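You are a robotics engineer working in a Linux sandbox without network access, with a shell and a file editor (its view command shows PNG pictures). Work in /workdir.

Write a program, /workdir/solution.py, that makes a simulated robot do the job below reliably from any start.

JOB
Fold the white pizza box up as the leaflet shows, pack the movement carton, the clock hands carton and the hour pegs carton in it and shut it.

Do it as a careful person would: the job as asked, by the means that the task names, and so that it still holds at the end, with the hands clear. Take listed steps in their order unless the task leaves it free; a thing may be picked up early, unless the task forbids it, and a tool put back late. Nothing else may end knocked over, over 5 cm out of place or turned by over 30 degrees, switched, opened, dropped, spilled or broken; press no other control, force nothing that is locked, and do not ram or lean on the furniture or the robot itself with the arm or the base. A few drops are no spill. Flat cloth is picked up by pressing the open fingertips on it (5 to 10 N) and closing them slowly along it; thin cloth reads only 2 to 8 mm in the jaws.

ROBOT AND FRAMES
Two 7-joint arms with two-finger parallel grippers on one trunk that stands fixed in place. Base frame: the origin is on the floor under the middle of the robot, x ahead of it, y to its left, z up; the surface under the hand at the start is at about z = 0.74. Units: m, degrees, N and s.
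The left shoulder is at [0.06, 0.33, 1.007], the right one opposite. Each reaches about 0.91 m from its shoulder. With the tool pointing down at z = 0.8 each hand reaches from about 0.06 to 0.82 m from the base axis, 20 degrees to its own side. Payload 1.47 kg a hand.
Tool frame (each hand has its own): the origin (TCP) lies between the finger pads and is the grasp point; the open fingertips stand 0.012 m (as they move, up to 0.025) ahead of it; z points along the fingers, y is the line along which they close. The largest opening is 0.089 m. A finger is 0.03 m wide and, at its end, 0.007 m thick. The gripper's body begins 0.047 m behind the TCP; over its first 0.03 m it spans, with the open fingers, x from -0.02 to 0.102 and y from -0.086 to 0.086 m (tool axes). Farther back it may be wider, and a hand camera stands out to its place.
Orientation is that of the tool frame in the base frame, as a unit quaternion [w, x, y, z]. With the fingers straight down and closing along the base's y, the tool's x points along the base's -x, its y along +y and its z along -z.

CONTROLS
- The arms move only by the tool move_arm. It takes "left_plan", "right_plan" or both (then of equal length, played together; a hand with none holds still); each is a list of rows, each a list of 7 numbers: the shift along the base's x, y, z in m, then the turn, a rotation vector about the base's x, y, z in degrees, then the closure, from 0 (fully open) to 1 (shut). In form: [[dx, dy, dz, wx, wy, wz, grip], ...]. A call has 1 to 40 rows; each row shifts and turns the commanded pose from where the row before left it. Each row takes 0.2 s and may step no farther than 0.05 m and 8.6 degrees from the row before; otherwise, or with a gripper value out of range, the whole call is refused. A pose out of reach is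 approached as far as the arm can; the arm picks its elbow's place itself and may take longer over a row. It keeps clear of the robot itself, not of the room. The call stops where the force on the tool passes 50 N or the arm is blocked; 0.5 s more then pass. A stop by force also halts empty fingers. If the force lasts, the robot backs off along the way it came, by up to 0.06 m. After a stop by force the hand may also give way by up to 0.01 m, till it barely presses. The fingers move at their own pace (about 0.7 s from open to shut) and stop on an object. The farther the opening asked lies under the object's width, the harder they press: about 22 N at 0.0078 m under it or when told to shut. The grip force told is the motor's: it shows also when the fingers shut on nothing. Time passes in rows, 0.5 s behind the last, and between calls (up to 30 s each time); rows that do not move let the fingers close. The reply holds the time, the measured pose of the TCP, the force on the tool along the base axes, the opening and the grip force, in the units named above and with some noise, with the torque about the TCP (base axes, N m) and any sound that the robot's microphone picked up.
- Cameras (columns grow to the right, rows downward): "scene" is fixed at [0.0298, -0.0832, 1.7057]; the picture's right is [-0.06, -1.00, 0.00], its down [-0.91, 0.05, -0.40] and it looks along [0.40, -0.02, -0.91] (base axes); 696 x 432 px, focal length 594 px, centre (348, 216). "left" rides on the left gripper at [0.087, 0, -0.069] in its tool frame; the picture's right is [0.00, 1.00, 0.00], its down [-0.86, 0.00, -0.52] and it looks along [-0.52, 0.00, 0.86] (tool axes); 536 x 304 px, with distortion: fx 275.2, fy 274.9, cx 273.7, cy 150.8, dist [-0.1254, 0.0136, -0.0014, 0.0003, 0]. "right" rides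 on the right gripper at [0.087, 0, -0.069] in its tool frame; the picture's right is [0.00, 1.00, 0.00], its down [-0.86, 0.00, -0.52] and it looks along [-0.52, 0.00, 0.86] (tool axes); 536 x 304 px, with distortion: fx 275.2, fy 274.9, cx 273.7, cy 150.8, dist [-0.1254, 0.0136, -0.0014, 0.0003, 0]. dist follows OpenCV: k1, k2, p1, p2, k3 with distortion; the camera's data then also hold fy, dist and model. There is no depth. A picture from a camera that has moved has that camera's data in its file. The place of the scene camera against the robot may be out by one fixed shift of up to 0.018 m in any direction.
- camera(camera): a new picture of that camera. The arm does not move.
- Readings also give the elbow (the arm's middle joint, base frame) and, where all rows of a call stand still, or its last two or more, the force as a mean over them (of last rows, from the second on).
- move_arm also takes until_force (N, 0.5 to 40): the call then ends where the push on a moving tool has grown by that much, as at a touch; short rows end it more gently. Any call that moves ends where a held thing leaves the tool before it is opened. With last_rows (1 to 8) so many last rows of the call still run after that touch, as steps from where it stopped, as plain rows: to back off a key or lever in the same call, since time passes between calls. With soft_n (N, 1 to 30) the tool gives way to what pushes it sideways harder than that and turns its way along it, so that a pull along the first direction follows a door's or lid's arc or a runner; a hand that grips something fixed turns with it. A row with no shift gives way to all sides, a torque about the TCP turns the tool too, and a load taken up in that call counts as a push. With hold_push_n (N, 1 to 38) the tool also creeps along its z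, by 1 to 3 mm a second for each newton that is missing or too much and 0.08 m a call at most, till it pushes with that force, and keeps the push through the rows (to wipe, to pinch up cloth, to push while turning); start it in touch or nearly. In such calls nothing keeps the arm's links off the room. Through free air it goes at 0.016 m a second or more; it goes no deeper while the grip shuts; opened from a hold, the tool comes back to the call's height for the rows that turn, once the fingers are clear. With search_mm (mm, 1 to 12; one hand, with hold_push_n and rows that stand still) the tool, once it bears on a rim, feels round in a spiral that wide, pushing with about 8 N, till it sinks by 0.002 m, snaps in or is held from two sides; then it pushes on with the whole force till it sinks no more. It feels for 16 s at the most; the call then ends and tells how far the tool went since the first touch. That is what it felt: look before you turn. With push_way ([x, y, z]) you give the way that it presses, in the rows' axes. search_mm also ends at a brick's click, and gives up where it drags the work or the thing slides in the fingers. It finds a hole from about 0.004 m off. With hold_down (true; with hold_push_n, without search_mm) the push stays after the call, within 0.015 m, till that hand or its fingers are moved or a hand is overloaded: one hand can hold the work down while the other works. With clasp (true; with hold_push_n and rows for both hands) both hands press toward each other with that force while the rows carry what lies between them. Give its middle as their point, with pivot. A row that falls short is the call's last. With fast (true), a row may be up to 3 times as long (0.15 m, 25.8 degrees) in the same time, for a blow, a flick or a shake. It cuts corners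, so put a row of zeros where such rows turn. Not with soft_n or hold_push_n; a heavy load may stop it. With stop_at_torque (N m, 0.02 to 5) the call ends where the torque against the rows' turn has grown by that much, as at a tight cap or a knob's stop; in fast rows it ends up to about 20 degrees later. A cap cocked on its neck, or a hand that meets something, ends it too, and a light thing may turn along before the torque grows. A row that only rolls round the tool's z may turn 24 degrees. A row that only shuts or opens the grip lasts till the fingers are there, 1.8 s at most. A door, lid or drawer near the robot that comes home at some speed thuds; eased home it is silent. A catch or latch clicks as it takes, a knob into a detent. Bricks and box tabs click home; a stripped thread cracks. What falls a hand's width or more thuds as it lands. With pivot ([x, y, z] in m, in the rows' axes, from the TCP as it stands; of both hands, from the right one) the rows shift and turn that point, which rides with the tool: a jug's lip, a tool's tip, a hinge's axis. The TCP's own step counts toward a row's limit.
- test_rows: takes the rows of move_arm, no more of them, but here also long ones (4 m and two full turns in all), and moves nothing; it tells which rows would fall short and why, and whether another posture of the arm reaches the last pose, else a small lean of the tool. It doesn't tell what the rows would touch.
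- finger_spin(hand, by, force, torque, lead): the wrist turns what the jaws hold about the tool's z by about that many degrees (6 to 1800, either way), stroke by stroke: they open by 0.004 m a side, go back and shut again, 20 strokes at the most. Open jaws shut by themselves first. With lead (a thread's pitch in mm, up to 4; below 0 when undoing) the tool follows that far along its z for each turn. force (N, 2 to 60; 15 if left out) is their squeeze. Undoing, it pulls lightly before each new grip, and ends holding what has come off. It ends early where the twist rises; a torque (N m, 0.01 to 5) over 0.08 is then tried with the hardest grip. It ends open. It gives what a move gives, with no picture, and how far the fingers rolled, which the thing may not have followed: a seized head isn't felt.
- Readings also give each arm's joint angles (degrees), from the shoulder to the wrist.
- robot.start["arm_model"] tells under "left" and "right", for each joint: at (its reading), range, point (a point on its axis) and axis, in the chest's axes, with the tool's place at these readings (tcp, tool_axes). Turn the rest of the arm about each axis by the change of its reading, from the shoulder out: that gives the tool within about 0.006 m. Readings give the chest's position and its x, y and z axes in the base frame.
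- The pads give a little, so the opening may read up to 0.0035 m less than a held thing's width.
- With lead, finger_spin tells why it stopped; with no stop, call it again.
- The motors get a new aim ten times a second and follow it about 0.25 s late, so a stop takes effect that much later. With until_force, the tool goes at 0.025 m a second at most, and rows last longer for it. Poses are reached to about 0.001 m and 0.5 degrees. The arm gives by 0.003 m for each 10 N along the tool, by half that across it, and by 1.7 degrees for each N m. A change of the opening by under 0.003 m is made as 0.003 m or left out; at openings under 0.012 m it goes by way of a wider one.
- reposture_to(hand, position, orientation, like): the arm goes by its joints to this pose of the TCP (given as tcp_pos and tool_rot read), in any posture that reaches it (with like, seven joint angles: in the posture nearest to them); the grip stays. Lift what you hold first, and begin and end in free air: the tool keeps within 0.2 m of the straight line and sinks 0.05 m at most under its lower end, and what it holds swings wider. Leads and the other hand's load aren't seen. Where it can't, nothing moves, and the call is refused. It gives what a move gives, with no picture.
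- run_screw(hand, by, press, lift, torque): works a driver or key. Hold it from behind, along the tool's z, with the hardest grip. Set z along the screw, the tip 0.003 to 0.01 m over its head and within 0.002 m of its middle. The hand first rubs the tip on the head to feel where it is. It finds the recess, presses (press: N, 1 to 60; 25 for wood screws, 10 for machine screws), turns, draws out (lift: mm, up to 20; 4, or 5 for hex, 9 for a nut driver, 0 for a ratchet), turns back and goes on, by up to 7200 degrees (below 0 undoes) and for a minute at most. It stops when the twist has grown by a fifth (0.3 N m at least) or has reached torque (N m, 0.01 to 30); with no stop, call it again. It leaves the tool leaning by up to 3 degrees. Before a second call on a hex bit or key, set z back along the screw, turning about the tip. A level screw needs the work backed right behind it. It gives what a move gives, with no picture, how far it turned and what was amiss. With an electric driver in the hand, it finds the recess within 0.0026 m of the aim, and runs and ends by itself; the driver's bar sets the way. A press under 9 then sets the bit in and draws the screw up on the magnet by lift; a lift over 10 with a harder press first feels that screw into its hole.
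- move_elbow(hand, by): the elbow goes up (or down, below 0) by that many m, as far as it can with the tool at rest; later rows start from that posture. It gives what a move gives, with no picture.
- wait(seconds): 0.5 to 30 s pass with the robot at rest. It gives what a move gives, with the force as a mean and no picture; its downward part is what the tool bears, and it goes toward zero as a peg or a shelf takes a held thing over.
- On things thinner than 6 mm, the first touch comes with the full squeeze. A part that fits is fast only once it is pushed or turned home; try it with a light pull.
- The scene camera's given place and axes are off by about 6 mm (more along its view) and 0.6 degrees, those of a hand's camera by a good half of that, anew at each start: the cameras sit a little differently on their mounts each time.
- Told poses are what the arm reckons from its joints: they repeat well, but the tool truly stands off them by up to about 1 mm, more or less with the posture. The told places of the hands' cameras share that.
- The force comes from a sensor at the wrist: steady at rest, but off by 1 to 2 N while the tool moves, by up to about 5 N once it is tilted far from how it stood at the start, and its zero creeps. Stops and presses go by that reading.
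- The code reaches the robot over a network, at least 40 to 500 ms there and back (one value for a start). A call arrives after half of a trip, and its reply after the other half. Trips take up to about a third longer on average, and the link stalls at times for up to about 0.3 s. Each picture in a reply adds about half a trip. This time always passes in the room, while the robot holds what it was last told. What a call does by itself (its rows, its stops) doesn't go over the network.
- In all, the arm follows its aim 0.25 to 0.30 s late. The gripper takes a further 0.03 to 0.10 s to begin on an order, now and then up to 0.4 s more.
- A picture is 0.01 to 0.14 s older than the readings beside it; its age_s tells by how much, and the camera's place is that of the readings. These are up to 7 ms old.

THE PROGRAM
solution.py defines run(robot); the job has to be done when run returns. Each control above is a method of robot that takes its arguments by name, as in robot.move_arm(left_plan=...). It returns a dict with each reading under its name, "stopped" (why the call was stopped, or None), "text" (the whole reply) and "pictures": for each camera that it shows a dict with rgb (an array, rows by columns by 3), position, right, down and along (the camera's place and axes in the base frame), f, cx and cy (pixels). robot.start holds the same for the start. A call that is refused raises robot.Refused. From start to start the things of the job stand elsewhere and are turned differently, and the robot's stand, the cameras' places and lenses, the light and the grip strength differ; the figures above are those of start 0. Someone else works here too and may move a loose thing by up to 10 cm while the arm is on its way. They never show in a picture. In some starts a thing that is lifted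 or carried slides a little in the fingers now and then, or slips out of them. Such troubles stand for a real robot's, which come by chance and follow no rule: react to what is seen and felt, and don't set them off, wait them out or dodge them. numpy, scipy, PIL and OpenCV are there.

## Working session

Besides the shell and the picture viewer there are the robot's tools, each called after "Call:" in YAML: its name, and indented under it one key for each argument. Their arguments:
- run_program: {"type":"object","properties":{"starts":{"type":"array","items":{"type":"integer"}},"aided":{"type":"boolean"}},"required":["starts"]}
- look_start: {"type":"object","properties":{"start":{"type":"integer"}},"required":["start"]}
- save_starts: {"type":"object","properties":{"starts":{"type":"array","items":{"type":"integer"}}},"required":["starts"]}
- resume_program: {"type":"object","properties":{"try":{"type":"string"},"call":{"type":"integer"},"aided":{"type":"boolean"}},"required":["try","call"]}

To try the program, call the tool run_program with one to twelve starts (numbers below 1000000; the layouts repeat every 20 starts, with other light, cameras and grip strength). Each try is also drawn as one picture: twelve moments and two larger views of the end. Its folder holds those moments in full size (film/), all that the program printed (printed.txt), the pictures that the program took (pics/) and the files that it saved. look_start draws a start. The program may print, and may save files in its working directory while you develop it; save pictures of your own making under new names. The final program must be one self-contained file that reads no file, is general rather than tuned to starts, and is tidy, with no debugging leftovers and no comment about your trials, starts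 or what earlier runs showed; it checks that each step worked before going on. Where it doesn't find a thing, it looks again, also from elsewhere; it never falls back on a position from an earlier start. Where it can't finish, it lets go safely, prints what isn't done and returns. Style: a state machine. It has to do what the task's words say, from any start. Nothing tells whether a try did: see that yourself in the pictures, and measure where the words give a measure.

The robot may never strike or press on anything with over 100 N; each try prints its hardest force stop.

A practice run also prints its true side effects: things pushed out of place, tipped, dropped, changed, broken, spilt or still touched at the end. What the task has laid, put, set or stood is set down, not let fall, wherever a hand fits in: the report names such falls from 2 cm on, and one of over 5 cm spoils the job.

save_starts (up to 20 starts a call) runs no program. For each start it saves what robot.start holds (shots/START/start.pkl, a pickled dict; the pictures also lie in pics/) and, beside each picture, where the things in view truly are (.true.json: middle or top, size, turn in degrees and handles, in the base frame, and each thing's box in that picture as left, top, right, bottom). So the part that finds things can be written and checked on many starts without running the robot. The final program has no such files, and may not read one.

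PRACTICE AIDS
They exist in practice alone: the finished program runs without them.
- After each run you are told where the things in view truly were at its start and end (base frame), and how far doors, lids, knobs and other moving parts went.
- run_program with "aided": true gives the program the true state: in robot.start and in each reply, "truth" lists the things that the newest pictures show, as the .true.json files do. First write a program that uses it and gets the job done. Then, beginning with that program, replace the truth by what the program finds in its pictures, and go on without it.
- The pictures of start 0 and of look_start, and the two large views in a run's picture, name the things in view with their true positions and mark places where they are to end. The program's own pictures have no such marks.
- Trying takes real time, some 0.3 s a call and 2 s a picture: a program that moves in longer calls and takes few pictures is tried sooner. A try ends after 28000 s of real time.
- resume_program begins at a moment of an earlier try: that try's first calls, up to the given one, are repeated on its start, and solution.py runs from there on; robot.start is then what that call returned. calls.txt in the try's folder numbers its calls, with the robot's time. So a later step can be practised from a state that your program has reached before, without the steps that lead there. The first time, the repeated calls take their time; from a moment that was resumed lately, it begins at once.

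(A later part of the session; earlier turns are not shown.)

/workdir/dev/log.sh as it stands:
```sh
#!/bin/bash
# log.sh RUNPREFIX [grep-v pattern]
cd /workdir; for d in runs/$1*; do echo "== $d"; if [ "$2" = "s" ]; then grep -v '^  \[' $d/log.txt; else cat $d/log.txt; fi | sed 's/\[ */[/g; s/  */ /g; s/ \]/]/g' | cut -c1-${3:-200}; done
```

Call:
run_program:
  starts: [20,22,24,25,26,29,31,34]
  aided: true

```text
start 20: the program ran to its end; ended at 948 s after 419 calls; force stops 0; side effects: none; picture: runs/079_start20/film.png
truly, at the start (base frame, m): white pizza box middle [0.423, -0.136, 0.741], turned -174.0 degrees; movement carton middle [0.559, 0.179, 0.763], turned 100.0 degrees; white pizza box inside top [0.423, -0.138, 0.743], turned -174.0 degrees; clock hands carton middle [0.475, 0.163, 0.76], turned 100.0 degrees; hour pegs carton middle [0.401, 0.15, 0.761], turned 100.0 degrees; order goods board middle [0.48, 0.164, 0.746], turned 100.0 degrees; white pizza box back wall middle [0.436, -0.252, 0.741], turned to -0.0 degrees (shut 90.0, open 0.0); white pizza box right side middle [0.303, -0.15, 0.741], turned to 0.0 degrees (shut 90.0, open 0.0); white pizza box right back ear middle [0.316, -0.265, 0.741], turned to 0.0 degrees (shut 90.0, open 0.0); white pizza box inner wall middle [0.404, 0.034, 0.741], turned to 0.0 degrees (shut 90.0, open 0.0); white pizza box left side middle [0.543, -0.123, 0.741], turned to 0.0 degrees (shut 90.0, open 0.0); box folding leaflet middle [0.672, -0.198, 0.873], turned -84.0 degrees; white pizza box left back ear middle [0.556, -0.238, 0.741], turned to 0.0 degrees (shut 90.0, open 0.0); white pizza box wall top middle [0.407, 0.007, 0.741], turned to -0.0 degrees (shut 90.0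, open 0.0); white pizza box lid middle [0.449, -0.362, 0.741], turned to 0.0 degrees (shut 90.0, open 0.0); white pizza box front wall middle [0.41, -0.021, 0.741], turned to -0.0 degrees (shut 90.0, open 0.0)
truly, at the end (base frame, m): white pizza box middle [0.426, -0.199, 0.742], turned -180.0 degrees; movement carton middle [0.559, 0.179, 0.763], turned 100.0 degrees; white pizza box inside top [0.426, -0.201, 0.743], turned -180.0 degrees; clock hands carton middle [0.475, 0.163, 0.76], turned 100.0 degrees; hour pegs carton middle [0.401, 0.15, 0.761], turned 100.0 degrees; order goods board middle [0.48, 0.164, 0.746], turned 100.0 degrees; white pizza box right lid wing middle [0.336, -0.429, 0.76], turned to 97.3 degrees (shut 90.0, open 0.0); white pizza box lid flap middle [0.426, -0.524, 0.758], turned to 53.5 degrees (shut 90.0, open 0.0); white pizza box lid middle [0.426, -0.426, 0.741], turned to 0.0 degrees (shut 90.0, open 0.0); green cloth middle [0.482, 0.429, 0.757], its own corners [[0.441, 0.544, 0.741], [0.47, 0.453, 0.74], [0.598, 0.333, 0.741], [0.417, 0.393, 0.741]], 25% lying open; white pizza box left lid wing middle [0.516, -0.429, 0.761], turned to 96.2 degrees (shut 90.0, open 0.0); white pizza box right back ear middle [0.357, -0.287, 0.766], turned to 90.4 degrees (shut 90.0, open 0.0); white pizza box back wall middle [0.426, -0.315, 0.742], turned to -0.0 degrees (shut 90.0, open 0.0); white pizza box wall top middle [0.426, -0.11, 0.79], turned to 92.0 degrees (shut 90.0, open 0.0); white pizza box front wall middle [0.426, -0.107, 0.766], turned to 89.4 degrees (shut 90.0, open 0.0); white pizza box inner wall middle [0.426, -0.114, 0.766], turned to 87.1 degrees (shut 90.0, open 0.0)
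truly, parts that move: white pizza box back wall turns from 90 (shut) to 0 (open) degrees: -0 at the start, -0.2 to 0.2 on the way, -0 at the end; white pizza box right side turns from 90 (shut) to 0 (open) degrees: 0 at the start, 0 to 149.6 on the way, 89.7 at the end; white pizza box right back ear turns from 90 (shut) to 0 (open) degrees: 0 at the start, -41.9 to 157.4 on the way, 90.4 at the end; white pizza box inner wall turns from 90 (shut) to 0 (open) degrees: 0 at the start, 0 to 110.3 on the way, 87.1 at the end; white pizza box left side turns from 90 (shut) to 0 (open) degrees: 0 at the start, 0 to 147.4 on the way, 89.5 at the end; white pizza box left back ear turns from 90 (shut) to 0 (open) degrees: 0 at the start, -32.2 to 153.7 on the way, 87.9 at the end; white pizza box wall top turns from 90 (shut) to 0 (open) degrees: -0 at the start, -0 to 97.1 on the way, 92 at the end; white pizza box lid turns from 90 (shut) to 0 (open) degrees: 0 at the start, -0.1 to 3.7 on the way, 0 at the end
turn in the near back ear: the ear is caught
pack the movement carton: the movement carton is not in view
pack the movement carton: the movement carton is not in view
pack the movement carton: the movement carton is not in view
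Not done: pack the movement carton, pack the clock hands carton, pack the hour pegs carton, crease the back wall, shut the lid, take the hands away

start 22: the program ran to its end; ended at 904 s after 445 calls; force stops 1, the hardest at 50 N; side effects: none; picture: runs/079_start22/film.png
truly, at the start (base frame, m): white pizza box middle [0.492, -0.262, 0.741], turned -178.0 degrees; movement carton middle [0.473, 0.001, 0.763], turned 9.0 degrees; white pizza box inside top [0.492, -0.263, 0.743], turned -178.0 degrees; clock hands carton middle [0.459, 0.085, 0.76], turned 9.0 degrees; hour pegs carton middle [0.447, 0.159, 0.761], turned 9.0 degrees; order goods board middle [0.46, 0.08, 0.746], turned 9.0 degrees; white pizza box back wall middle [0.496, -0.378, 0.741], turned to -0.0 degrees (shut 90.0, open 0.0); white pizza box left back ear middle [0.617, -0.373, 0.741], turned to 0.0 degrees (shut 90.0, open 0.0); box folding leaflet middle [0.781, -0.286, 0.873], turned -89.0 degrees; white pizza box left side middle [0.613, -0.258, 0.741], turned to 0.0 degrees (shut 90.0, open 0.0); white pizza box lid middle [0.5, -0.489, 0.741], turned to 0.0 degrees (shut 90.0, open 0.0); white pizza box left lid wing middle [0.611, -0.488, 0.741], turned to 0.0 degrees (shut 90.0, open 0.0); white pizza box right back ear middle [0.375, -0.381, 0.741], turned to 0.0 degrees (shut 90.0, open 0.0); green cloth middle [0.582, 0.329, 0.757], its own corners [[0.541, 0.444, 0.741], [0.57, 0.353, 0.74], [0.698, 0.233, 0.741], [0.517, 0.293, 0.741]], 25% lying open; white pizza box right lid wing middle [0.389, -0.496, 0.741], turned to 0.0 degrees (shut 90.0, open 0.0); white pizza box right side middle [0.371, -0.266, 0.741], turned to 0.0 degrees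 (shut 90.0, open 0.0)
truly, at the end (base frame, m): white pizza box middle [0.401, -0.224, 0.742], turned -165.0 degrees; movement carton middle [0.487, 0.028, 0.763], turned 10.0 degrees; white pizza box inside top [0.402, -0.226, 0.743], turned -165.0 degrees; clock hands carton middle [0.46, 0.085, 0.76], turned 10.0 degrees; hour pegs carton middle [0.447, 0.159, 0.761], turned 9.0 degrees; order goods board middle [0.46, 0.08, 0.746], turned 9.0 degrees; white pizza box left front ear middle [0.443, -0.121, 0.766], turned to 89.6 degrees (shut 90.0, open 0.0); white pizza box wall top middle [0.378, -0.139, 0.79], turned to 93.7 degrees (shut 90.0, open 0.0); white pizza box front wall middle [0.377, -0.135, 0.766], turned to 89.4 degrees (shut 90.0, open 0.0); white pizza box right lid wing middle [0.375, -0.47, 0.761], turned to 94.8 degrees (shut 90.0, open 0.0); white pizza box inner wall middle [0.379, -0.142, 0.766], turned to 85.5 degrees (shut 90.0, open 0.0); white pizza box left side middle [0.494, -0.198, 0.766], turned to 89.7 degrees (shut 90.0, open 0.0); white pizza box lid flap middle [0.487, -0.537, 0.758], turned to 56.0 degrees (shut 90.0, open 0.0); white pizza box right front ear middle [0.313, -0.156, 0.766], turned to 89.6 degrees (shut 90.0, open 0.0); white pizza box right back ear middle [0.358, -0.327, 0.766], turned to 90.7 degrees (shut 90.0, open 0.0); white pizza box lid middle [0.461, -0.443, 0.741], turned to 0.0 degrees (shut 90.0, open 0.0)
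truly, parts that move: white pizza box back wall turns from 90 (shut) to 0 (open) degrees: -0 at the start, -0.1 to 0.9 on the way, -0 at the end; white pizza box left back ear turns from 90 (shut) to 0 (open) degrees: 0 at the start, -35.9 to 153.2 on the way, 87.2 at the end; white pizza box left side turns from 90 (shut) to 0 (open) degrees: 0 at the start, 0 to 148.3 on the way, 89.7 at the end; white pizza box lid turns from 90 (shut) to 0 (open) degrees: 0 at the start, 0 to 0.1 on the way, 0 at the end; white pizza box left lid wing turns from 90 (shut) to 0 (open) degrees: 0 at the start, 0 to 166.8 on the way, 97.8 at the end; white pizza box right back ear turns from 90 (shut) to 0 (open) degrees: 0 at the start, -37.5 to 159.5 on the way, 90.7 at the end; white pizza box right lid wing turns from 90 (shut) to 0 (open) degrees: 0 at the start, 0 to 162.2 on the way, 94.8 at the end; white pizza box right side turns from 90 (shut) to 0 (open) degrees: 0 at the start, 0 to 148.6 on the way, 89.8 at the end
turn in the near front ear: the ear is caught
turn in the near front ear: the ear is caught
turn in the far front ear: the ear is caught
turn in the near back ear: the ear is caught
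fold and lock the front wall: stopped in row 2 (right hand): the force on the tool passed its limit at 50 N (the readings are from after the stop); the commanded pose is now the measured one
pack the movement carton: the fingers did not get down beside the movement carton
pack the movement carton: the fingers did not get down beside the movement carton
pack the movement carton: the fingers did not get down beside the movement carton
Not done: pack the movement carton, pack the clock hands carton, pack the hour pegs carton, crease the back wall, shut the lid, take the hands away

start 24: the program ran to its end; ended at 774 s after 390 calls; force stops 0; side effects: none; picture: runs/079_start24/film.png
truly, at the start (base frame, m): white pizza box middle [0.416, -0.17, 0.741], turned 173.0 degrees; movement carton middle [0.553, 0.1, 0.763], turned 83.0 degrees; white pizza box inside top [0.416, -0.172, 0.743], turned 173.0 degrees; clock hands carton middle [0.469, 0.111, 0.76], turned 83.0 degrees; hour pegs carton middle [0.394, 0.121, 0.761], turned 83.0 degrees; box folding leaflet middle [0.696, -0.288, 0.873], turned -87.0 degrees; white pizza box left back ear middle [0.521, -0.3, 0.741], turned to 0.0 degrees (shut 90.0, open 0.0); white pizza box left lid wing middle [0.497, -0.413, 0.741], turned to 0.0 degrees (shut 90.0, open 0.0); order goods board middle [0.474, 0.111, 0.746], turned 83.0 degrees; white pizza box left side middle [0.536, -0.185, 0.741], turned to 0.0 degrees (shut 90.0, open 0.0); white pizza box back wall middle [0.401, -0.285, 0.741], turned to -0.0 degrees (shut 90.0, open 0.0); white pizza box lid middle [0.387, -0.395, 0.741], turned to 0.0 degrees (shut 90.0, open 0.0); white pizza box inner wall middle [0.438,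 0.0, 0.741], turned to 0.0 degrees (shut 90.0, open 0.0); white pizza box wall top middle [0.434, -0.027, 0.741], turned to -0.0 degrees (shut 90.0, open 0.0); white pizza box front wall middle [0.431, -0.054, 0.741], turned to -0.0 degrees (shut 90.0, open 0.0); white pizza box lid flap middle [0.373, -0.501, 0.741], turned to 0.0 degrees (shut 90.0, open 0.0)
truly, at the end (base frame, m): white pizza box middle [0.44, -0.202, 0.742], turned 180.0 degrees; movement carton middle [0.553, 0.1, 0.763], turned 83.0 degrees; white pizza box inside top [0.44, -0.204, 0.743], turned 180.0 degrees; clock hands carton middle [0.469, 0.111, 0.76], turned 83.0 degrees; hour pegs carton middle [0.394, 0.121, 0.761], turned 83.0 degrees; order goods board middle [0.474, 0.111, 0.746], turned 83.0 degrees; white pizza box right lid wing middle [0.349, -0.432, 0.761], turned to 96.6 degrees (shut 90.0, open 0.0); white pizza box lid flap middle [0.438, -0.527, 0.758], turned to 55.3 degrees (shut 90.0, open 0.0); white pizza box wall top middle [0.441, -0.114, 0.79], turned to 93.8 degrees (shut 90.0, open 0.0); white pizza box front wall middle [0.441, -0.11, 0.766], turned to 89.4 degrees (shut 90.0, open 0.0); white pizza box inner wall middle [0.441, -0.117, 0.766], turned to 85.4 degrees (shut 90.0, open 0.0); white pizza box lid middle [0.439, -0.429, 0.741], turned to 0.0 degrees (shut 90.0, open 0.0); white pizza box right front ear middle [0.374, -0.113, 0.765], turned to 89.6 degrees (shut 90.0, open 0.0); white pizza box left lid wing middle [0.528, -0.433, 0.761], turned to 96.5 degrees (shut 90.0, open 0.0); white pizza box right back ear middle [0.371, -0.291, 0.765], turned to 87.0 degrees (shut 90.0, open 0.0); green cloth middle [0.482, 0.379, 0.757], its own corners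 [[0.441, 0.494, 0.741], [0.47, 0.402, 0.74], [0.598, 0.283, 0.741], [0.418, 0.342, 0.741]], 25% lying open
truly, parts that move: white pizza box left back ear turns from 90 (shut) to 0 (open) degrees: 0 at the start, -72 to 157.8 on the way, 89.9 at the end; white pizza box left lid wing turns from 90 (shut) to 0 (open) degrees: 0 at the start, 0 to 165.5 on the way, 96.5 at the end; white pizza box left side turns from 90 (shut) to 0 (open) degrees: 0 at the start, 0 to 159 on the way, 90 at the end; white pizza box back wall turns from 90 (shut) to 0 (open) degrees: -0 at the start, -0.2 to 0.1 on the way, -0 at the end; white pizza box lid turns from 90 (shut) to 0 (open) degrees: 0 at the start, -0.1 to 4.3 on the way, 0 at the end; white pizza box inner wall turns from 90 (shut) to 0 (open) degrees: 0 at the start, 0 to 109.6 on the way, 85.4 at the end; white pizza box wall top turns from 90 (shut) to 0 (open) degrees: -0 at the start, -0 to 96.5 on the way, 93.8 at the end; white pizza box front wall turns from 90 (shut) to 0 (open) degrees: -0 at the start, -0 to 90.6 on the way, 89.4 at the end
pack the movement carton: the movement carton is not in view
pack the movement carton: the movement carton is not in view
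pack the movement carton: the movement carton is not in view
Not done: pack the movement carton, pack the clock hands carton, pack the hour pegs carton, crease the back wall, shut the lid, take the hands away

start 25: the program ran to its end; ended at 295 s after 156 calls; force stops 0; side effects: none; picture: runs/079_start25/film.png
truly, at the start (base frame, m): white pizza box middle [0.429, -0.137, 0.741], turned 153.0 degrees; movement carton middle [0.353, 0.182, 0.763], turned -95.0 degrees; white pizza box inside top [0.429, -0.138, 0.743], turned 153.0 degrees; clock hands carton middle [0.437, 0.175, 0.76], turned -95.0 degrees; hour pegs carton middle [0.512, 0.168, 0.761], turned -95.0 degrees; order goods board middle [0.433, 0.175, 0.746], turned -95.0 degrees; white pizza box front wall middle [0.483, -0.033, 0.741], turned to -0.0 degrees (shut 90.0, open 0.0); white pizza box left side middle [0.537, -0.192, 0.741], turned to 0.0 degrees (shut 90.0, open 0.0); white pizza box wall top middle [0.495, -0.008, 0.741], turned to -0.0 degrees (shut 90.0, open 0.0); white pizza box right side middle [0.322, -0.081, 0.741], turned to 0.0 degrees (shut 90.0, open 0.0); white pizza box back wall middle [0.376, -0.24, 0.741], turned to -0.0 degrees (shut 90.0, open 0.0); white pizza box left front ear middle [0.591, -0.087, 0.741], turned to -0.0 degrees (shut 90.0, open 0.0); white pizza box inner wall middle [0.508, 0.016, 0.741], turned to 0.0 degrees (shut 90.0, open 0.0); white pizza box right front ear middle [0.376, 0.023, 0.741], turned to -0.0 degrees (shut 90.0, open 0.0); white pizza box left back ear middle [0.484, -0.295, 0.741], turned to 0.0 degrees (shut 90.0, open 0.0); box folding leaflet middle [0.711, -0.075, 0.873], turned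 -91.0 degrees
truly, at the end (base frame, m): white pizza box middle [0.432, -0.139, 0.742], turned 151.0 degrees; movement carton middle [0.353, 0.182, 0.763], turned -95.0 degrees; white pizza box inside top [0.432, -0.14, 0.743], turned 151.0 degrees; clock hands carton middle [0.437, 0.175, 0.76], turned -95.0 degrees; hour pegs carton middle [0.512, 0.168, 0.761], turned -95.0 degrees; white pizza box right front ear middle [0.408, 0.008, 0.766], turned to 8.3 degrees (shut 90.0, open 0.0); white pizza box right back ear middle [0.282, -0.183, 0.766], turned to -33.5 degrees (shut 90.0, open 0.0); white pizza box right side middle [0.348, -0.092, 0.766], turned to 91.6 degrees (shut 90.0, open 0.0); white pizza box back wall middle [0.376, -0.24, 0.742], turned to 0.0 degrees (shut 90.0, open 0.0); white pizza box front wall middle [0.488, -0.037, 0.742], turned to 0.0 degrees (shut 90.0, open 0.0); white pizza box wall top middle [0.502, -0.012, 0.742], turned to 0.1 degrees (shut 90.0, open 0.0); white pizza box inner wall middle [0.515, 0.012, 0.742], turned to -0.0 degrees (shut 90.0, open 0.0); white pizza box left side middle [0.516, -0.184, 0.766], turned to 93.5 degrees (shut 90.0, open 0.0); white pizza box left back ear middle [0.478, -0.289, 0.767], turned to -37.9 degrees (shut 90.0, open 0.0); order goods board middle [0.433, 0.175, 0.746], turned -95.0 degrees; white pizza box lid middle [0.323, -0.338, 0.741], turned to -0.0 degrees (shut 90.0, open 0.0)
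truly, parts that move: white pizza box front wall turns from 90 (shut) to 0 (open) degrees: -0 at the start, -0 to -0 on the way, 0 at the end; white pizza box left side turns from 90 (shut) to 0 (open) degrees: 0 at the start, 0 to 158.3 on the way, 93.5 at the end; white pizza box wall top turns from 90 (shut) to 0 (open) degrees: -0 at the start, -0 to 0.1 on the way, 0.1 at the end; white pizza box right side turns from 90 (shut) to 0 (open) degrees: 0 at the start, 0 to 155.9 on the way, 91.6 at the end; white pizza box back wall turns from 90 (shut) to 0 (open) degrees: -0 at the start, -0 to -0 on the way, 0 at the end; white pizza box left front ear turns from 90 (shut) to 0 (open) degrees: -0 at the start, -70 to -0 on the way, -37.9 at the end; white pizza box inner wall turns from 90 (shut) to 0 (open) degrees: 0 at the start, 0 to 0 on the way, -0 at the end; white pizza box right front ear turns from 90 (shut) to 0 (open) degrees: -0 at the start, -62.8 to 34.8 on the way, 8.3 at the end
turn in the near front ear: the ear is caught
turn in the near front ear: the ear is caught
turn in the near front ear: the ear is caught
Not done: turn in the near front ear, turn in the far front ear, turn in the near back ear, turn in the far back ear, fold and lock the front wall, raise the near wing, raise the far wing, raise the lid's flap, pack the movement carton, pack the clock hands carton, pack the hour pegs carton, crease the back wall, shut the lid, take the hands away

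start 26: the program ran to its end; ended at 419 s after 192 calls; force stops 0; side effects: none; picture: runs/079_start26/film.png
truly, at the start (base frame, m): white pizza box middle [0.524, -0.078, 0.741], turned -174.0 degrees; movement carton middle [0.454, 0.223, 0.763], turned -88.0 degrees; white pizza box inside top [0.524, -0.08, 0.743], turned -174.0 degrees; clock hands carton middle [0.538, 0.225, 0.76], turned -88.0 degrees; hour pegs carton middle [0.613, 0.227, 0.761], turned -88.0 degrees; order goods board middle [0.533, 0.225, 0.746], turned -88.0 degrees; white pizza box right side middle [0.403, -0.091, 0.741], turned to 0.0 degrees (shut 90.0, open 0.0); white pizza box right back ear middle [0.416, -0.206, 0.741], turned to 0.0 degrees (shut 90.0, open 0.0); white pizza box back wall middle [0.536, -0.194, 0.741], turned to -0.0 degrees (shut 90.0, open 0.0); white pizza box right front ear middle [0.391, 0.026, 0.741], turned to -0.0 degrees (shut 90.0, open 0.0); white pizza box inner wall middle [0.506, 0.092, 0.741], turned to 0.0 degrees (shut 90.0, open 0.0); white pizza box front wall middle [0.512, 0.037, 0.741], turned to -0.0 degrees (shut 90.0, open 0.0); white pizza box wall top middle [0.509, 0.065, 0.741], turned to -0.0 degrees (shut 90.0, open 0.0); white pizza box right lid wing middle [0.438, -0.319, 0.741], turned to 0.0 degrees (shut 90.0, open 0.0); white pizza box left side middle [0.644, -0.066, 0.741], turned to 0.0 degrees (shut 90.0, open 0.0); white pizza box lid middle [0.548, -0.304, 0.741], turned to 0.0 degrees (shut 90.0, open 0.0)
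truly, at the end (base frame, m): white pizza box middle [0.525, -0.08, 0.742], turned -175.0 degrees; movement carton middle [0.454, 0.223, 0.763], turned -88.0 degrees; white pizza box inside top [0.525, -0.082, 0.743], turned -175.0 degrees; clock hands carton middle [0.538, 0.225, 0.76], turned -88.0 degrees; hour pegs carton middle [0.613, 0.227, 0.761], turned -88.0 degrees; white pizza box left back ear middle [0.649, -0.18, 0.764], turned to -33.8 degrees (shut 90.0, open 0.0); white pizza box right front ear middle [0.445, 0.004, 0.77], turned to 84.7 degrees (shut 90.0, open 0.0); white pizza box left front ear middle [0.587, 0.016, 0.77], turned to 86.1 degrees (shut 90.0, open 0.0); white pizza box front wall middle [0.514, 0.036, 0.742], turned to 0.0 degrees (shut 90.0, open 0.0); white pizza box left side middle [0.624, -0.071, 0.766], turned to 82.2 degrees (shut 90.0, open 0.0); white pizza box wall top middle [0.512, 0.063, 0.742], turned to -0.0 degrees (shut 90.0, open 0.0); white pizza box inner wall middle [0.509, 0.091, 0.742], turned to -0.0 degrees (shut 90.0, open 0.0); white pizza box right side middle [0.425, -0.089, 0.766], turned to 81.5 degrees (shut 90.0, open 0.0); box folding leaflet middle [0.851, -0.131, 0.873], turned -86.0 degrees; white pizza box back wall middle [0.535, -0.196, 0.741], turned to -0.0 degrees (shut 90.0, open 0.0); white pizza box left lid wing middle [0.657, -0.299, 0.742], turned to 0.0 degrees (shut 90.0, open 0.0)
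truly, parts that move: white pizza box right side turns from 90 (shut) to 0 (open) degrees: 0 at the start, 0 to 152 on the way, 81.5 at the end; white pizza box right back ear turns from 90 (shut) to 0 (open) degrees: 0 at the start, -50.4 to 154.6 on the way, 87.8 at the end; white pizza box back wall turns from 90 (shut) to 0 (open) degrees: -0 at the start, -0 to -0 on the way, -0 at the end; white pizza box right front ear turns from 90 (shut) to 0 (open) degrees: -0 at the start, -50.5 to 149.1 on the way, 84.7 at the end; white pizza box inner wall turns from 90 (shut) to 0 (open) degrees: 0 at the start, 0 to 0 on the way, -0 at the end; white pizza box front wall turns from 90 (shut) to 0 (open) degrees: -0 at the start, -0 to -0 on the way, 0 at the end; white pizza box wall top turns from 90 (shut) to 0 (open) degrees: -0 at the start, -0 to -0 on the way, -0 at the end; white pizza box right lid wing turns from 90 (shut) to 0 (open) degrees: 0 at the start, 0 to 0 on the way, 0 at the end
turn in the far back ear: the box is not where it was
turn in the far back ear: the box is not where it was
turn in the far back ear: the box is not where it was
Not done: turn in the far back ear, fold and lock the front wall, raise the near wing, raise the far wing, raise the lid's flap, pack the movement carton, pack the clock hands carton, pack the hour pegs carton, crease the back wall, shut the lid, take the hands away

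start 29: the program ran to its end; ended at 760 s after 392 calls; force stops 0; side effects: none; picture: runs/079_start29/film.png
truly, at the start (base frame, m): white pizza box middle [0.546, -0.247, 0.741], turned 152.0 degrees; movement carton middle [0.65, 0.045, 0.763], turned 78.0 degrees; white pizza box inside top [0.545, -0.249, 0.743], turned 152.0 degrees; clock hands carton middle [0.567, 0.063, 0.76], turned 78.0 degrees; hour pegs carton middle [0.494, 0.078, 0.761], turned 78.0 degrees; white pizza box right side middle [0.439, -0.19, 0.741], turned to 0.0 degrees (shut 90.0, open 0.0); white pizza box right back ear middle [0.384, -0.292, 0.741], turned to 0.0 degrees (shut 90.0, open 0.0); white pizza box right front ear middle [0.495, -0.087, 0.741], turned to -0.0 degrees (shut 90.0, open 0.0); white pizza box back wall middle [0.491, -0.35, 0.741], turned to -0.0 degrees (shut 90.0, open 0.0); order goods board middle [0.572, 0.062, 0.746], turned 78.0 degrees; white pizza box front wall middle [0.601, -0.145, 0.741], turned to -0.0 degrees (shut 90.0, open 0.0); white pizza box wall top middle [0.614, -0.121, 0.741], turned to -0.0 degrees (shut 90.0, open 0.0); white pizza box inner wall middle [0.627, -0.096, 0.741], turned to 0.0 degrees (shut 90.0, open 0.0); white pizza box right lid wing middle [0.339, -0.398, 0.741], turned to 0.0 degrees (shut 90.0, open 0.0); white pizza box left side middle [0.652, -0.305, 0.741], turned to 0.0 degrees (shut 90.0, open 0.0); white pizza box lid middle [0.438, -0.447, 0.741], turned to -0.0 degrees (shut 90.0, open 0.0)
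truly, at the end (base frame, m): white pizza box middle [0.479, -0.178, 0.741], turned -172.0 degrees; movement carton middle [0.65, 0.045, 0.763], turned 78.0 degrees; white pizza box inside top [0.479, -0.18, 0.743], turned -172.0 degrees; clock hands carton middle [0.567, 0.063, 0.76], turned 78.0 degrees; hour pegs carton middle [0.494, 0.078, 0.761], turned 78.0 degrees; order goods board middle [0.572, 0.062, 0.746], turned 78.0 degrees; white pizza box wall top middle [0.466, -0.091, 0.79], turned to 93.8 degrees (shut 90.0, open 0.0); white pizza box left side middle [0.574, -0.164, 0.766], turned to 89.7 degrees (shut 90.0, open 0.0); white pizza box right lid wing middle [0.423, -0.42, 0.761], turned to 95.1 degrees (shut 90.0, open 0.0); white pizza box front wall middle [0.466, -0.087, 0.766], turned to 89.4 degrees (shut 90.0, open 0.0); white pizza box inner wall middle [0.467, -0.095, 0.766], turned to 85.4 degrees (shut 90.0, open 0.0); white pizza box lid flap middle [0.526, -0.5, 0.758], turned to 54.1 degrees (shut 90.0, open 0.0); green cloth middle [0.632, 0.33, 0.757], its own corners [[0.591, 0.444, 0.741], [0.62, 0.353, 0.74], [0.748, 0.233, 0.741], [0.567, 0.293, 0.741]], 25% lying open; white pizza box lid middle [0.512, -0.403, 0.741], turned to -0.0 degrees (shut 90.0, open 0.0); white pizza box right back ear middle [0.424, -0.277, 0.765], turned to 87.4 degrees (shut 90.0, open 0.0); white pizza box left back ear middle [0.56, -0.258, 0.766], turned to 85.6 degrees (shut 90.0, open 0.0)
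truly, parts that move: white pizza box right side turns from 90 (shut) to 0 (open) degrees: 0 at the start, 0 to 151 on the way, 91.6 at the end; white pizza box right back ear turns from 90 (shut) to 0 (open) degrees: 0 at the start, -45.9 to 153.7 on the way, 87.4 at the end; white pizza box right front ear turns from 90 (shut) to 0 (open) degrees: -0 at the start, -45.9 to 152.9 on the way, 89.6 at the end; white pizza box back wall turns from 90 (shut) to 0 (open) degrees: -0 at the start, -0.1 to 0.2 on the way, -0 at the end; white pizza box front wall turns from 90 (shut) to 0 (open) degrees: -0 at the start, -0 to 90.6 on the way, 89.4 at the end; white pizza box wall top turns from 90 (shut) to 0 (open) degrees: -0 at the start, -0 to 97.4 on the way, 93.8 at the end; white pizza box inner wall turns from 90 (shut) to 0 (open) degrees: 0 at the start, 0 to 110.6 on the way, 85.4 at the end; white pizza box right lid wing turns from 90 (shut) to 0 (open) degrees: 0 at the start, 0 to 163.5 on the way, 95.1 at the end
pack the movement carton: the movement carton is not in view
pack the movement carton: the movement carton is not in view
pack the movement carton: the movement carton is not in view
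Not done: pack the movement carton, pack the clock hands carton, pack the hour pegs carton, crease the back wall, shut the lid, take the hands away

start 31: the program ran to its end; ended at 304 s after 155 calls; force stops 0; side effects: none; picture: runs/079_start31/film.png
truly, at the start (base frame, m): white pizza box middle [0.477, -0.269, 0.741], turned 162.0 degrees; movement carton middle [0.593, 0.138, 0.763], turned 88.0 degrees; white pizza box inside top [0.476, -0.271, 0.743], turned 162.0 degrees; clock hands carton middle [0.508, 0.14, 0.76], turned 88.0 degrees; hour pegs carton middle [0.433, 0.142, 0.761], turned 88.0 degrees; order goods board middle [0.513, 0.14, 0.746], turned 88.0 degrees; white pizza box right side middle [0.362, -0.231, 0.741], turned to 0.0 degrees (shut 90.0, open 0.0); white pizza box right front ear middle [0.398, -0.12, 0.741], turned to -0.0 degrees (shut 90.0, open 0.0); white pizza box front wall middle [0.513, -0.159, 0.741], turned to -0.0 degrees (shut 90.0, open 0.0); white pizza box right back ear middle [0.326, -0.341, 0.741], turned to 0.0 degrees (shut 90.0, open 0.0); white pizza box wall top middle [0.522, -0.132, 0.741], turned to -0.0 degrees (shut 90.0, open 0.0); white pizza box back wall middle [0.44, -0.38, 0.741], turned to -0.0 degrees (shut 90.0, open 0.0); white pizza box inner wall middle [0.53, -0.106, 0.741], turned to 0.0 degrees (shut 90.0, open 0.0); white pizza box left side middle [0.592, -0.307, 0.741], turned to 0.0 degrees (shut 90.0, open 0.0); white pizza box left front ear middle [0.628, -0.195, 0.741], turned to -0.0 degrees (shut 90.0, open 0.0); white pizza box left back ear middle [0.556, -0.417, 0.741], turned to 0.0 degrees (shut 90.0, open 0.0)
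truly, at the end (base frame, m): white pizza box middle [0.481, -0.274, 0.742], turned 159.0 degrees; movement carton middle [0.593, 0.138, 0.763], turned 88.0 degrees; white pizza box inside top [0.481, -0.275, 0.743], turned 159.0 degrees; white pizza box right front ear middle [0.436, -0.131, 0.766], turned to 4.4 degrees (shut 90.0, open 0.0); white pizza box right side middle [0.392, -0.24, 0.766], turned to 93.3 degrees (shut 90.0, open 0.0); white pizza box right back ear middle [0.337, -0.336, 0.767], turned to -38.9 degrees (shut 90.0, open 0.0); white pizza box back wall middle [0.44, -0.382, 0.742], turned to 0.0 degrees (shut 90.0, open 0.0); white pizza box front wall middle [0.523, -0.165, 0.742], turned to 0.0 degrees (shut 90.0, open 0.0); white pizza box wall top middle [0.533, -0.139, 0.742], turned to 0.3 degrees (shut 90.0, open 0.0); white pizza box inner wall middle [0.542, -0.113, 0.742], turned to 0.0 degrees (shut 90.0, open 0.0); white pizza box left side middle [0.573, -0.309, 0.766], turned to 85.3 degrees (shut 90.0, open 0.0); white pizza box left back ear middle [0.54, -0.419, 0.765], turned to -18.1 degrees (shut 90.0, open 0.0); white pizza box lid middle [0.4, -0.486, 0.742], turned to -0.0 degrees (shut 90.0, open 0.0); white pizza box left front ear middle [0.623, -0.204, 0.765], turned to -18.1 degrees (shut 90.0, open 0.0); white pizza box right lid wing middle [0.295, -0.449, 0.742], turned to 0.0 degrees (shut 90.0, open 0.0); white pizza box left lid wing middle [0.503, -0.529, 0.742], turned to 0.0 degrees (shut 90.0, open 0.0)
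truly, parts that move: white pizza box right side turns from 90 (shut) to 0 (open) degrees: 0 at the start, 0 to 159.2 on the way, 93.3 at the end; white pizza box right front ear turns from 90 (shut) to 0 (open) degrees: -0 at the start, -72 to 27.1 on the way, 4.4 at the end; white pizza box front wall turns from 90 (shut) to 0 (open) degrees: -0 at the start, -0 to 0.1 on the way, 0 at the end; white pizza box right back ear turns from 90 (shut) to 0 (open) degrees: 0 at the start, -71.9 to 0 on the way, -38.9 at the end; white pizza box wall top turns from 90 (shut) to 0 (open) degrees: -0 at the start, -0 to 0.3 on the way, 0.3 at the end; white pizza box back wall turns from 90 (shut) to 0 (open) degrees: -0 at the start, -0 to -0 on the way, 0 at the end; white pizza box inner wall turns from 90 (shut) to 0 (open) degrees: 0 at the start, 0 to 0 on the way, 0 at the end; white pizza box left side turns from 90 (shut) to 0 (open) degrees: 0 at the start, 0 to 148.9 on the way, 85.3 at the end
raise the near side: the left hand fell short in row 2 (row 2: the arm would meet the other arm; short by 0.017 m and 3.0 degrees)
raise the near side: the left hand fell short in row 10 (row 10: the arm would meet the other arm; short by 0.005 m and 7.0 degrees)
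turn in the near front ear: the ear is caught
turn in the near front ear: the ear is caught
turn in the near front ear: the ear is caught
Not done: turn in the near front ear, turn in the far front ear, turn in the near back ear, turn in the far back ear, fold and lock the front wall, raise the near wing, raise the far wing, raise the lid's flap, pack the movement carton, pack the clock hands carton, pack the hour pegs carton, crease the back wall, shut the lid, take the hands away

start 34: the program ran to its end; ended at 780 s after 393 calls; force stops 0; side effects: none; picture: runs/079_start34/film.png
truly, at the start (base frame, m): white pizza box middle [0.498, -0.304, 0.741], turned -176.0 degrees; movement carton middle [0.382, 0.107, 0.763], turned -104.0 degrees; white pizza box inside top [0.498, -0.306, 0.743], turned -176.0 degrees; clock hands carton middle [0.465, 0.087, 0.76], turned -104.0 degrees; hour pegs carton middle [0.538, 0.069, 0.761], turned -104.0 degrees; white pizza box right side middle [0.377, -0.312, 0.741], turned to 0.0 degrees (shut 90.0, open 0.0); white pizza box right front ear middle [0.369, -0.195, 0.741], turned to -0.0 degrees (shut 90.0, open 0.0); order goods board middle [0.46, 0.088, 0.746], turned -104.0 degrees; white pizza box front wall middle [0.49, -0.188, 0.741], turned to -0.0 degrees (shut 90.0, open 0.0); white pizza box wall top middle [0.488, -0.16, 0.741], turned to -0.0 degrees (shut 90.0, open 0.0); white pizza box inner wall middle [0.486, -0.133, 0.741], turned to 0.0 degrees (shut 90.0, open 0.0); white pizza box right back ear middle [0.386, -0.428, 0.741], turned to 0.0 degrees (shut 90.0, open 0.0); white pizza box back wall middle [0.507, -0.42, 0.741], turned to -0.0 degrees (shut 90.0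, open 0.0); white pizza box left side middle [0.619, -0.295, 0.741], turned to 0.0 degrees (shut 90.0, open 0.0); white pizza box left front ear middle [0.611, -0.178, 0.741], turned to -0.0 degrees (shut 90.0, open 0.0); white pizza box left back ear middle [0.627, -0.411, 0.741], turned to 0.0 degrees (shut 90.0, open 0.0)
truly, at the end (base frame, m): white pizza box middle [0.418, -0.222, 0.742], turned -165.0 degrees; movement carton middle [0.382, 0.107, 0.763], turned -104.0 degrees; clock hands carton middle [0.465, 0.087, 0.76], turned -104.0 degrees; hour pegs carton middle [0.538, 0.069, 0.761], turned -104.0 degrees; order goods board middle [0.46, 0.088, 0.746], turned -104.0 degrees; white pizza box wall top middle [0.395, -0.137, 0.79], turned to 93.8 degrees (shut 90.0, open 0.0); white pizza box front wall middle [0.394, -0.133, 0.766], turned to 89.4 degrees (shut 90.0, open 0.0); green cloth middle [0.582, 0.329, 0.757], its own corners [[0.541, 0.444, 0.741], [0.57, 0.353, 0.74], [0.698, 0.233, 0.741], [0.517, 0.293, 0.741]], 25% lying open; white pizza box left side middle [0.511, -0.196, 0.766], turned to 89.9 degrees (shut 90.0, open 0.0); white pizza box right side middle [0.325, -0.248, 0.766], turned to 90.0 degrees (shut 90.0, open 0.0); white pizza box left back ear middle [0.509, -0.29, 0.766], turned to 86.3 degrees (shut 90.0, open 0.0)
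truly, parts that move: white pizza box right side turns from 90 (shut) to 0 (open) degrees: 0 at the start, 0 to 157.5 on the way, 90 at the end; white pizza box right front ear turns from 90 (shut) to 0 (open) degrees: -0 at the start, -68.1 to 152.4 on the way, 89.6 at the end; white pizza box front wall turns from 90 (shut) to 0 (open) degrees: -0 at the start, -0 to 90.6 on the way, 89.4 at the end; white pizza box wall top turns from 90 (shut) to 0 (open) degrees: -0 at the start, -0 to 96.7 on the way, 93.8 at the end; white pizza box inner wall turns from 90 (shut) to 0 (open) degrees: 0 at the start, 0 to 109.8 on the way, 85.4 at the end; white pizza box right back ear turns from 90 (shut) to 0 (open) degrees: 0 at the start, -68.1 to 157.4 on the way, 89.2 at the end; white pizza box back wall turns from 90 (shut) to 0 (open) degrees: -0 at the start, -0.1 to 0.4 on the way, -0 at the end; white pizza box left side turns from 90 (shut) to 0 (open) degrees: 0 at the start, 0 to 151.5 on the way, 89.9 at the end
pack the movement carton: the movement carton is not in view
pack the movement carton: the movement carton is not in view
pack the movement carton: the movement carton is not in view
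Not done: pack the movement carton, pack the clock hands carton, pack the hour pegs carton, crease the back wall, shut the lid, take the hands away
```

```bash
cd /workdir; dev/log.sh 079_start20 x 170 | sed -n '/STATE 11/,$p' | head -22; dev/log.sh 079_start25 x 170 | sed -n '/STATE 1 /,$p' | grep -v "get_under\|come_down\|lower_to\|lift_flap" | head -75
```

```text
STATE 11 pack the movement carton try 1 call 368 t 824 04:41:05
 PLAN margin 24 box [427. -200.5 -0.1] work left cam180 lean0@-180 [30. 33. 5.] hold - 0.0s
 LOOK 371 seen 0.77 moved [0.6 1.1 0.1] err 1.8 -0.7 0.10 
 CARTON 373 movement carton [559.6 177.8 10.3] floor 12.0 misfit 0.69 true [559. 179. 23.] 100.0 0
 [374] 838 take_carton l[132.3 377.2 59.8] F[-0.4 -0.4 1.2] w74
 [375] 842 take_carton l[132.2 378. 11.9] F[-1.2 -0.1 1.7] w74 STOP touch
 CARTON 376 movement carton None true [559. 179. 23.] 100.0 0
PRINT pack the movement carton: the movement carton is not in view
 [377] 845 retreat l[132.2 377.6 125.7] F[-0.7 0. 1.1] w74
FAILED pack the movement carton
STATE 11 pack the movement carton try 2 call 377 t 845 04:41:25
 LOOK 389 seen 0.95 moved [-1.3 0.9 -0.] err 0.5 0.2 0.08 
 CARTON 389 movement carton [559.2 177.8 99.4] floor 12.0 misfit 0.34 true [559. 179. 23.] 100.0 0
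 PLAN margin 24 box [426.3 -198.5 0.] work left cam180 lean0@-180 [30. 33. 5.] hold - 0.0s
 LOOK 392 seen 0.77 moved [0.5 -0.3 0.1] err 1.0 -0.0 0.21 
 CARTON 394 movement carton [559.3 177.8 10.4] floor 12.0 misfit 0.69 true [559. 179. 23.] 100.0 0
 [395] 890 take_carton l[133.7 376. 60.3] F[-0.7 -0.2 1.3] w74
 [396] 894 take_carton l[133.2 375.7 12.3] F[-0.9 0. 1.6] w74 STOP touch
 CARTON 397 movement carton None true [559. 179. 23.] 100.0 0
PRINT pack the movement carton: the movement carton is not in view
 [398] 897 retreat l[133.3 376.3 125.8] F[-0.9 -0.3 0.7] w74
FAILED pack the movement carton
STATE 1 raise the near side try 1 call 20 t 37 04:23:45
 PLAN margin 24 box [431.2 -135.7 -27.] work left cam-90 lean0@-180 [-69. 0. 23.] hold right cam90 lean35@-0 [40. 0. 7.] 0.2s
 LOOK 24 seen 0.93 moved [-0.5 0. -0.1] err 1.2 0.7 0.14 
 [27] 52 touch_down r[43.6 -0.1 5.5] F[-0. -1.5 -0.5] w0 STOP touch
 [28] 54 hold r[43.7 -0. 3.9] F[1.8 -1.7 28.6] w0
 LOOK 29 seen 0.93 moved [-0.2 -0.1 -0.] err 1.0 0.7 0.13 
 [32] 60 touch_down l[-108.3 3. 3.2] F[-0.2 0.2 0.4] w89 STOP touch
 [40] 74 check l[-150.2 -0.2 125.7] F[0.1 0.4 -0.1] w0
 LOOK 41 seen 0.85 lead 3 moved [0.3 0.3 0.] err 1.0 1.3 0.21 ns 53/53 nfe 0/0 nbe 0/0
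 LOOK 43 seen 0.93 lead 18 moved [0.3 0.1 -0.] err 1.2 1.3 0.17 ns 53/53 nfe -0/0 nbe 0/0
 [45] 86 overbend l[-151.9 -0.9 75.2] F[-0. -0.1 0.2] w0
 [47] 92 overbend l[-75.5 -0.3 33.2] F[-2.9 -0.1 2.5] w0
 [48] 93 overbend l[-71.7 -0.3 29.7] F[-4.7 0.6 6.6] w0
 [49] 94 overbend l[-68.6 -0.4 26.5] F[-5.9 1.5 10.5] w0
 [50] 95 overbend l[-66.2 -0.2 22.5] F[-7.7 3. 15.4] w0
 [51] 96 overbend l[-64.1 -0.3 19.6] F[-2.6 0.6 12.3] w0
 [52] 97 overbend l[-64. -0.4 19.2] F[-3.1 0.6 7.] w0
 [53] 101 overbend l[-63.9 -0.3 19.1] F[-3. 0.4 6.9] w0 r[43.7 -0.5 3.9] F[1.7 -2. 30.5] w0
 [54] 103 overbend l[-110. 0.3 42.4] F[0.1 -0.5 2.9] w0
 [55] 104 overbend l[-111.3 -0.2 86.6] F[0.3 0.4 0.4] w0
 [56] 105 check l[-150.8 0.8 123.8] F[-0. 0.2 0.3] w0
 LOOK 57 seen 0.84 lead 2 moved [0.4 -0.4 0.1] err 1.6 0.8 0.24 ns 87/88 nfe -31/-34 nbe -30/-34
 LOOK 59 seen 0.88 lead 28 moved [-0. 0.2 -0.] err 1.6 1.0 0.23 ns 87/88 nfe -34/-34 nbe -33/-34
 [61] 118 lift_off r[119.8 -3.9 123.1] F[0.5 -1.2 -1.8] w0
 DONE 61
STATE 2 raise the far side try 1 call 61 t 118 04:25:57
 PLAN margin 15 box [431.4 -135.6 -27.] work right cam-90 lean0@-180 [69. 0. 23.] hold left cam30 lean24@120 [-40. 35. 6.] 0.1s
 LOOK 65 seen 0.96 moved [-0.2 -0.5 -0.] err 2.0 0.7 0.36 
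 [68] 137 touch_down l[-40.8 36.2 4.9] F[-0. -0.1 0.8] w0 STOP touch
 [69] 139 hold l[-40.4 36.5 3.3] F[-0.2 0.7 26.1] w0
 LOOK 70 seen 0.99 moved [0.7 -1.4 -0.3] err 1.7 0.1 0.06 
 [73] 144 touch_down r[107.5 -4.3 2.8] F[0.2 0.2 0.4] w88 STOP touch
 [81] 158 check r[150.9 0.4 125.] F[0. 0.4 -0.3] w0
 LOOK 82 seen 0.94 lead 1 moved [-0.2 -1. -0.3] err 2.7 -0.5 0.38 fs 52/51 ffe 0/-1 fbe 0/0
 LOOK 84 seen 0.95 lead 26 moved [-0.4 -0.4 -0.1] err 2.3 -0.9 0.24 fs 52/51 ffe -1/-1 fbe 1/0
 [86] 169 overbend r[151.9 0.9 75.4] F[0.1 0.3 0.4] w0
 [88] 175 overbend r[77.4 1. 34.2] F[2.5 -0.4 3.4] w0
 [89] 176 overbend r[72.8 0.9 30.] F[1.8 0.3 4.6] w0
 [90] 177 overbend r[70.7 1.1 27.6] F[2. -0.2 10.1] w0
 [91] 178 overbend r[69. 1.3 24.1] F[2.7 0.2 13.6] w0
 [92] 179 overbend r[67.2 1.4 21.3] F[2.4 -0.7 19.] w0
 [93] 180 overbend r[66.4 1.3 19.3] F[1.2 0.4 20.3] w0
 [94] 181 overbend r[66.4 1.2 19.5] F[4.3 0.8 6.2] w0
 [95] 186 overbend l[-43.2 38.1 3.4] F[-1.8 0.7 30.1] w0 r[66.4 1.2 19.7] F[4.3 0.8 6.3] w0
 [96] 187 overbend r[110.9 -0.8 42.1] F[0.4 -0. 2.] w0
 [97] 188 overbend r[109.9 -0.9 86.8] F[0.2 0.2 0.] w0
 [98] 189 check r[151.3 0.1 124.8] F[0.1 -0.2 0.3] w0
 LOOK 99 seen 0.93 lead -2 moved [-0.9 0.6 -0.2] err 1.5 -0.3 0.08 fs 84/85 ffe -15/-23 fbe -15/-23
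 LOOK 101 seen 0.80 lead 47 moved [-0.1 -0. -0.] err 1.4 -0.3 0.04 fs 84/85 ffe -23/-23 fbe -22/-23
 [103] 203 overbend r[151.5 -0.1 74.9] F[0.1 0.4 0.3] w0
 [105] 208 overbend r[76. 0.6 32.6] F[1.9 0.5 0.8] w0
 [106] 210 overbend r[72.2 0.7 28.2] F[1.8 1.6 2.4] w0
 [107] 211 overbend r[69.1 -0.6 24.4] F[2.3 0.2 6.1] w0
 [108] 212 overbend r[67.2 -0.7 21.3] F[2. -1.8 11.4] w0
 [109] 213 overbend r[64.6 -0.1 15.7] F[1. -3.6 12.8] w0
 [110] 214 overbend r[64.8 -0.2 16.1] F[1.6 -0.5 8.4] w0
 [111] 219 overbend l[-42. 37.8 3.4] F[-1.5 0.7 29.9] w0 r[64.8 -0.2 16.1] F[1.8 -0.4 8.2] w0
 [112] 220 overbend r[109.6 1.3 43.6] F[0.1 -0. -0.1] w0
 [113] 221 overbend r[109.8 0.9 88.6] F[0.1 0.3 0.] w0
 [114] 222 check r[151.8 0.8 125.3] F[0.3 0.3 0.4] w0
 LOOK 115 seen 0.74 lead 14 moved [0.4 -0.5 -0.1] err 1.7 -0.8 -0.02 fs 93/94 ffe -30/-38 fbe -30/-38
 [116] 227 lift_off l[-74.1 83.7 123.5] F[0.3 -0.1 0.] w0
 DONE 116
STATE 3 turn in the near front ear try 1 call 116 t 227 04:28:41
 PLAN margin 24 box [430.7 -138.8 -28.] work left cam90 lean0@-180 [-68. 61. 23.] hold right cam-60 lean12@-150 [0. -50. 4.] 0.0s
 LOOK 120 seen 0.86 moved [-1. 0.5 0.4] err 1.2 -1.0 0.09 ffe -30/-38 fbe -30/-38
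 [123] 239 touch_down r[-1.4 -50.7 3.9] F[0.5 0.1 1.5] w0 STOP touch
 [124] 240 hold r[-1.3 -50.4 3.2] F[-0.6 -0.6 19.7] w0
 LOOK 125 seen 0.85 moved [0.5 -0. -0.2] err 0.6 -1.3 -0.01 ffe -30/-38 fbe -30/-38
 [126] 242 turn_ear_in l[-137.5 89. 61.5] F[0.4 -0. 0.3] w0
 [128] 248 turn_ear_in l[-88.5 127.5 7.8] F[-0.1 0.5 0.4] w0 STOP touch
PRINT turn in the near front ear: the ear is caught
 [129] 251 retreat l[-89. 127.8 124.8] F[0.4 -0. 0.1] w0
 [130] 252 lift_off r[-24.7 -64.4 126.1] F[0.2 0.3 1.1] w0
FAILED turn in the near front ear
```

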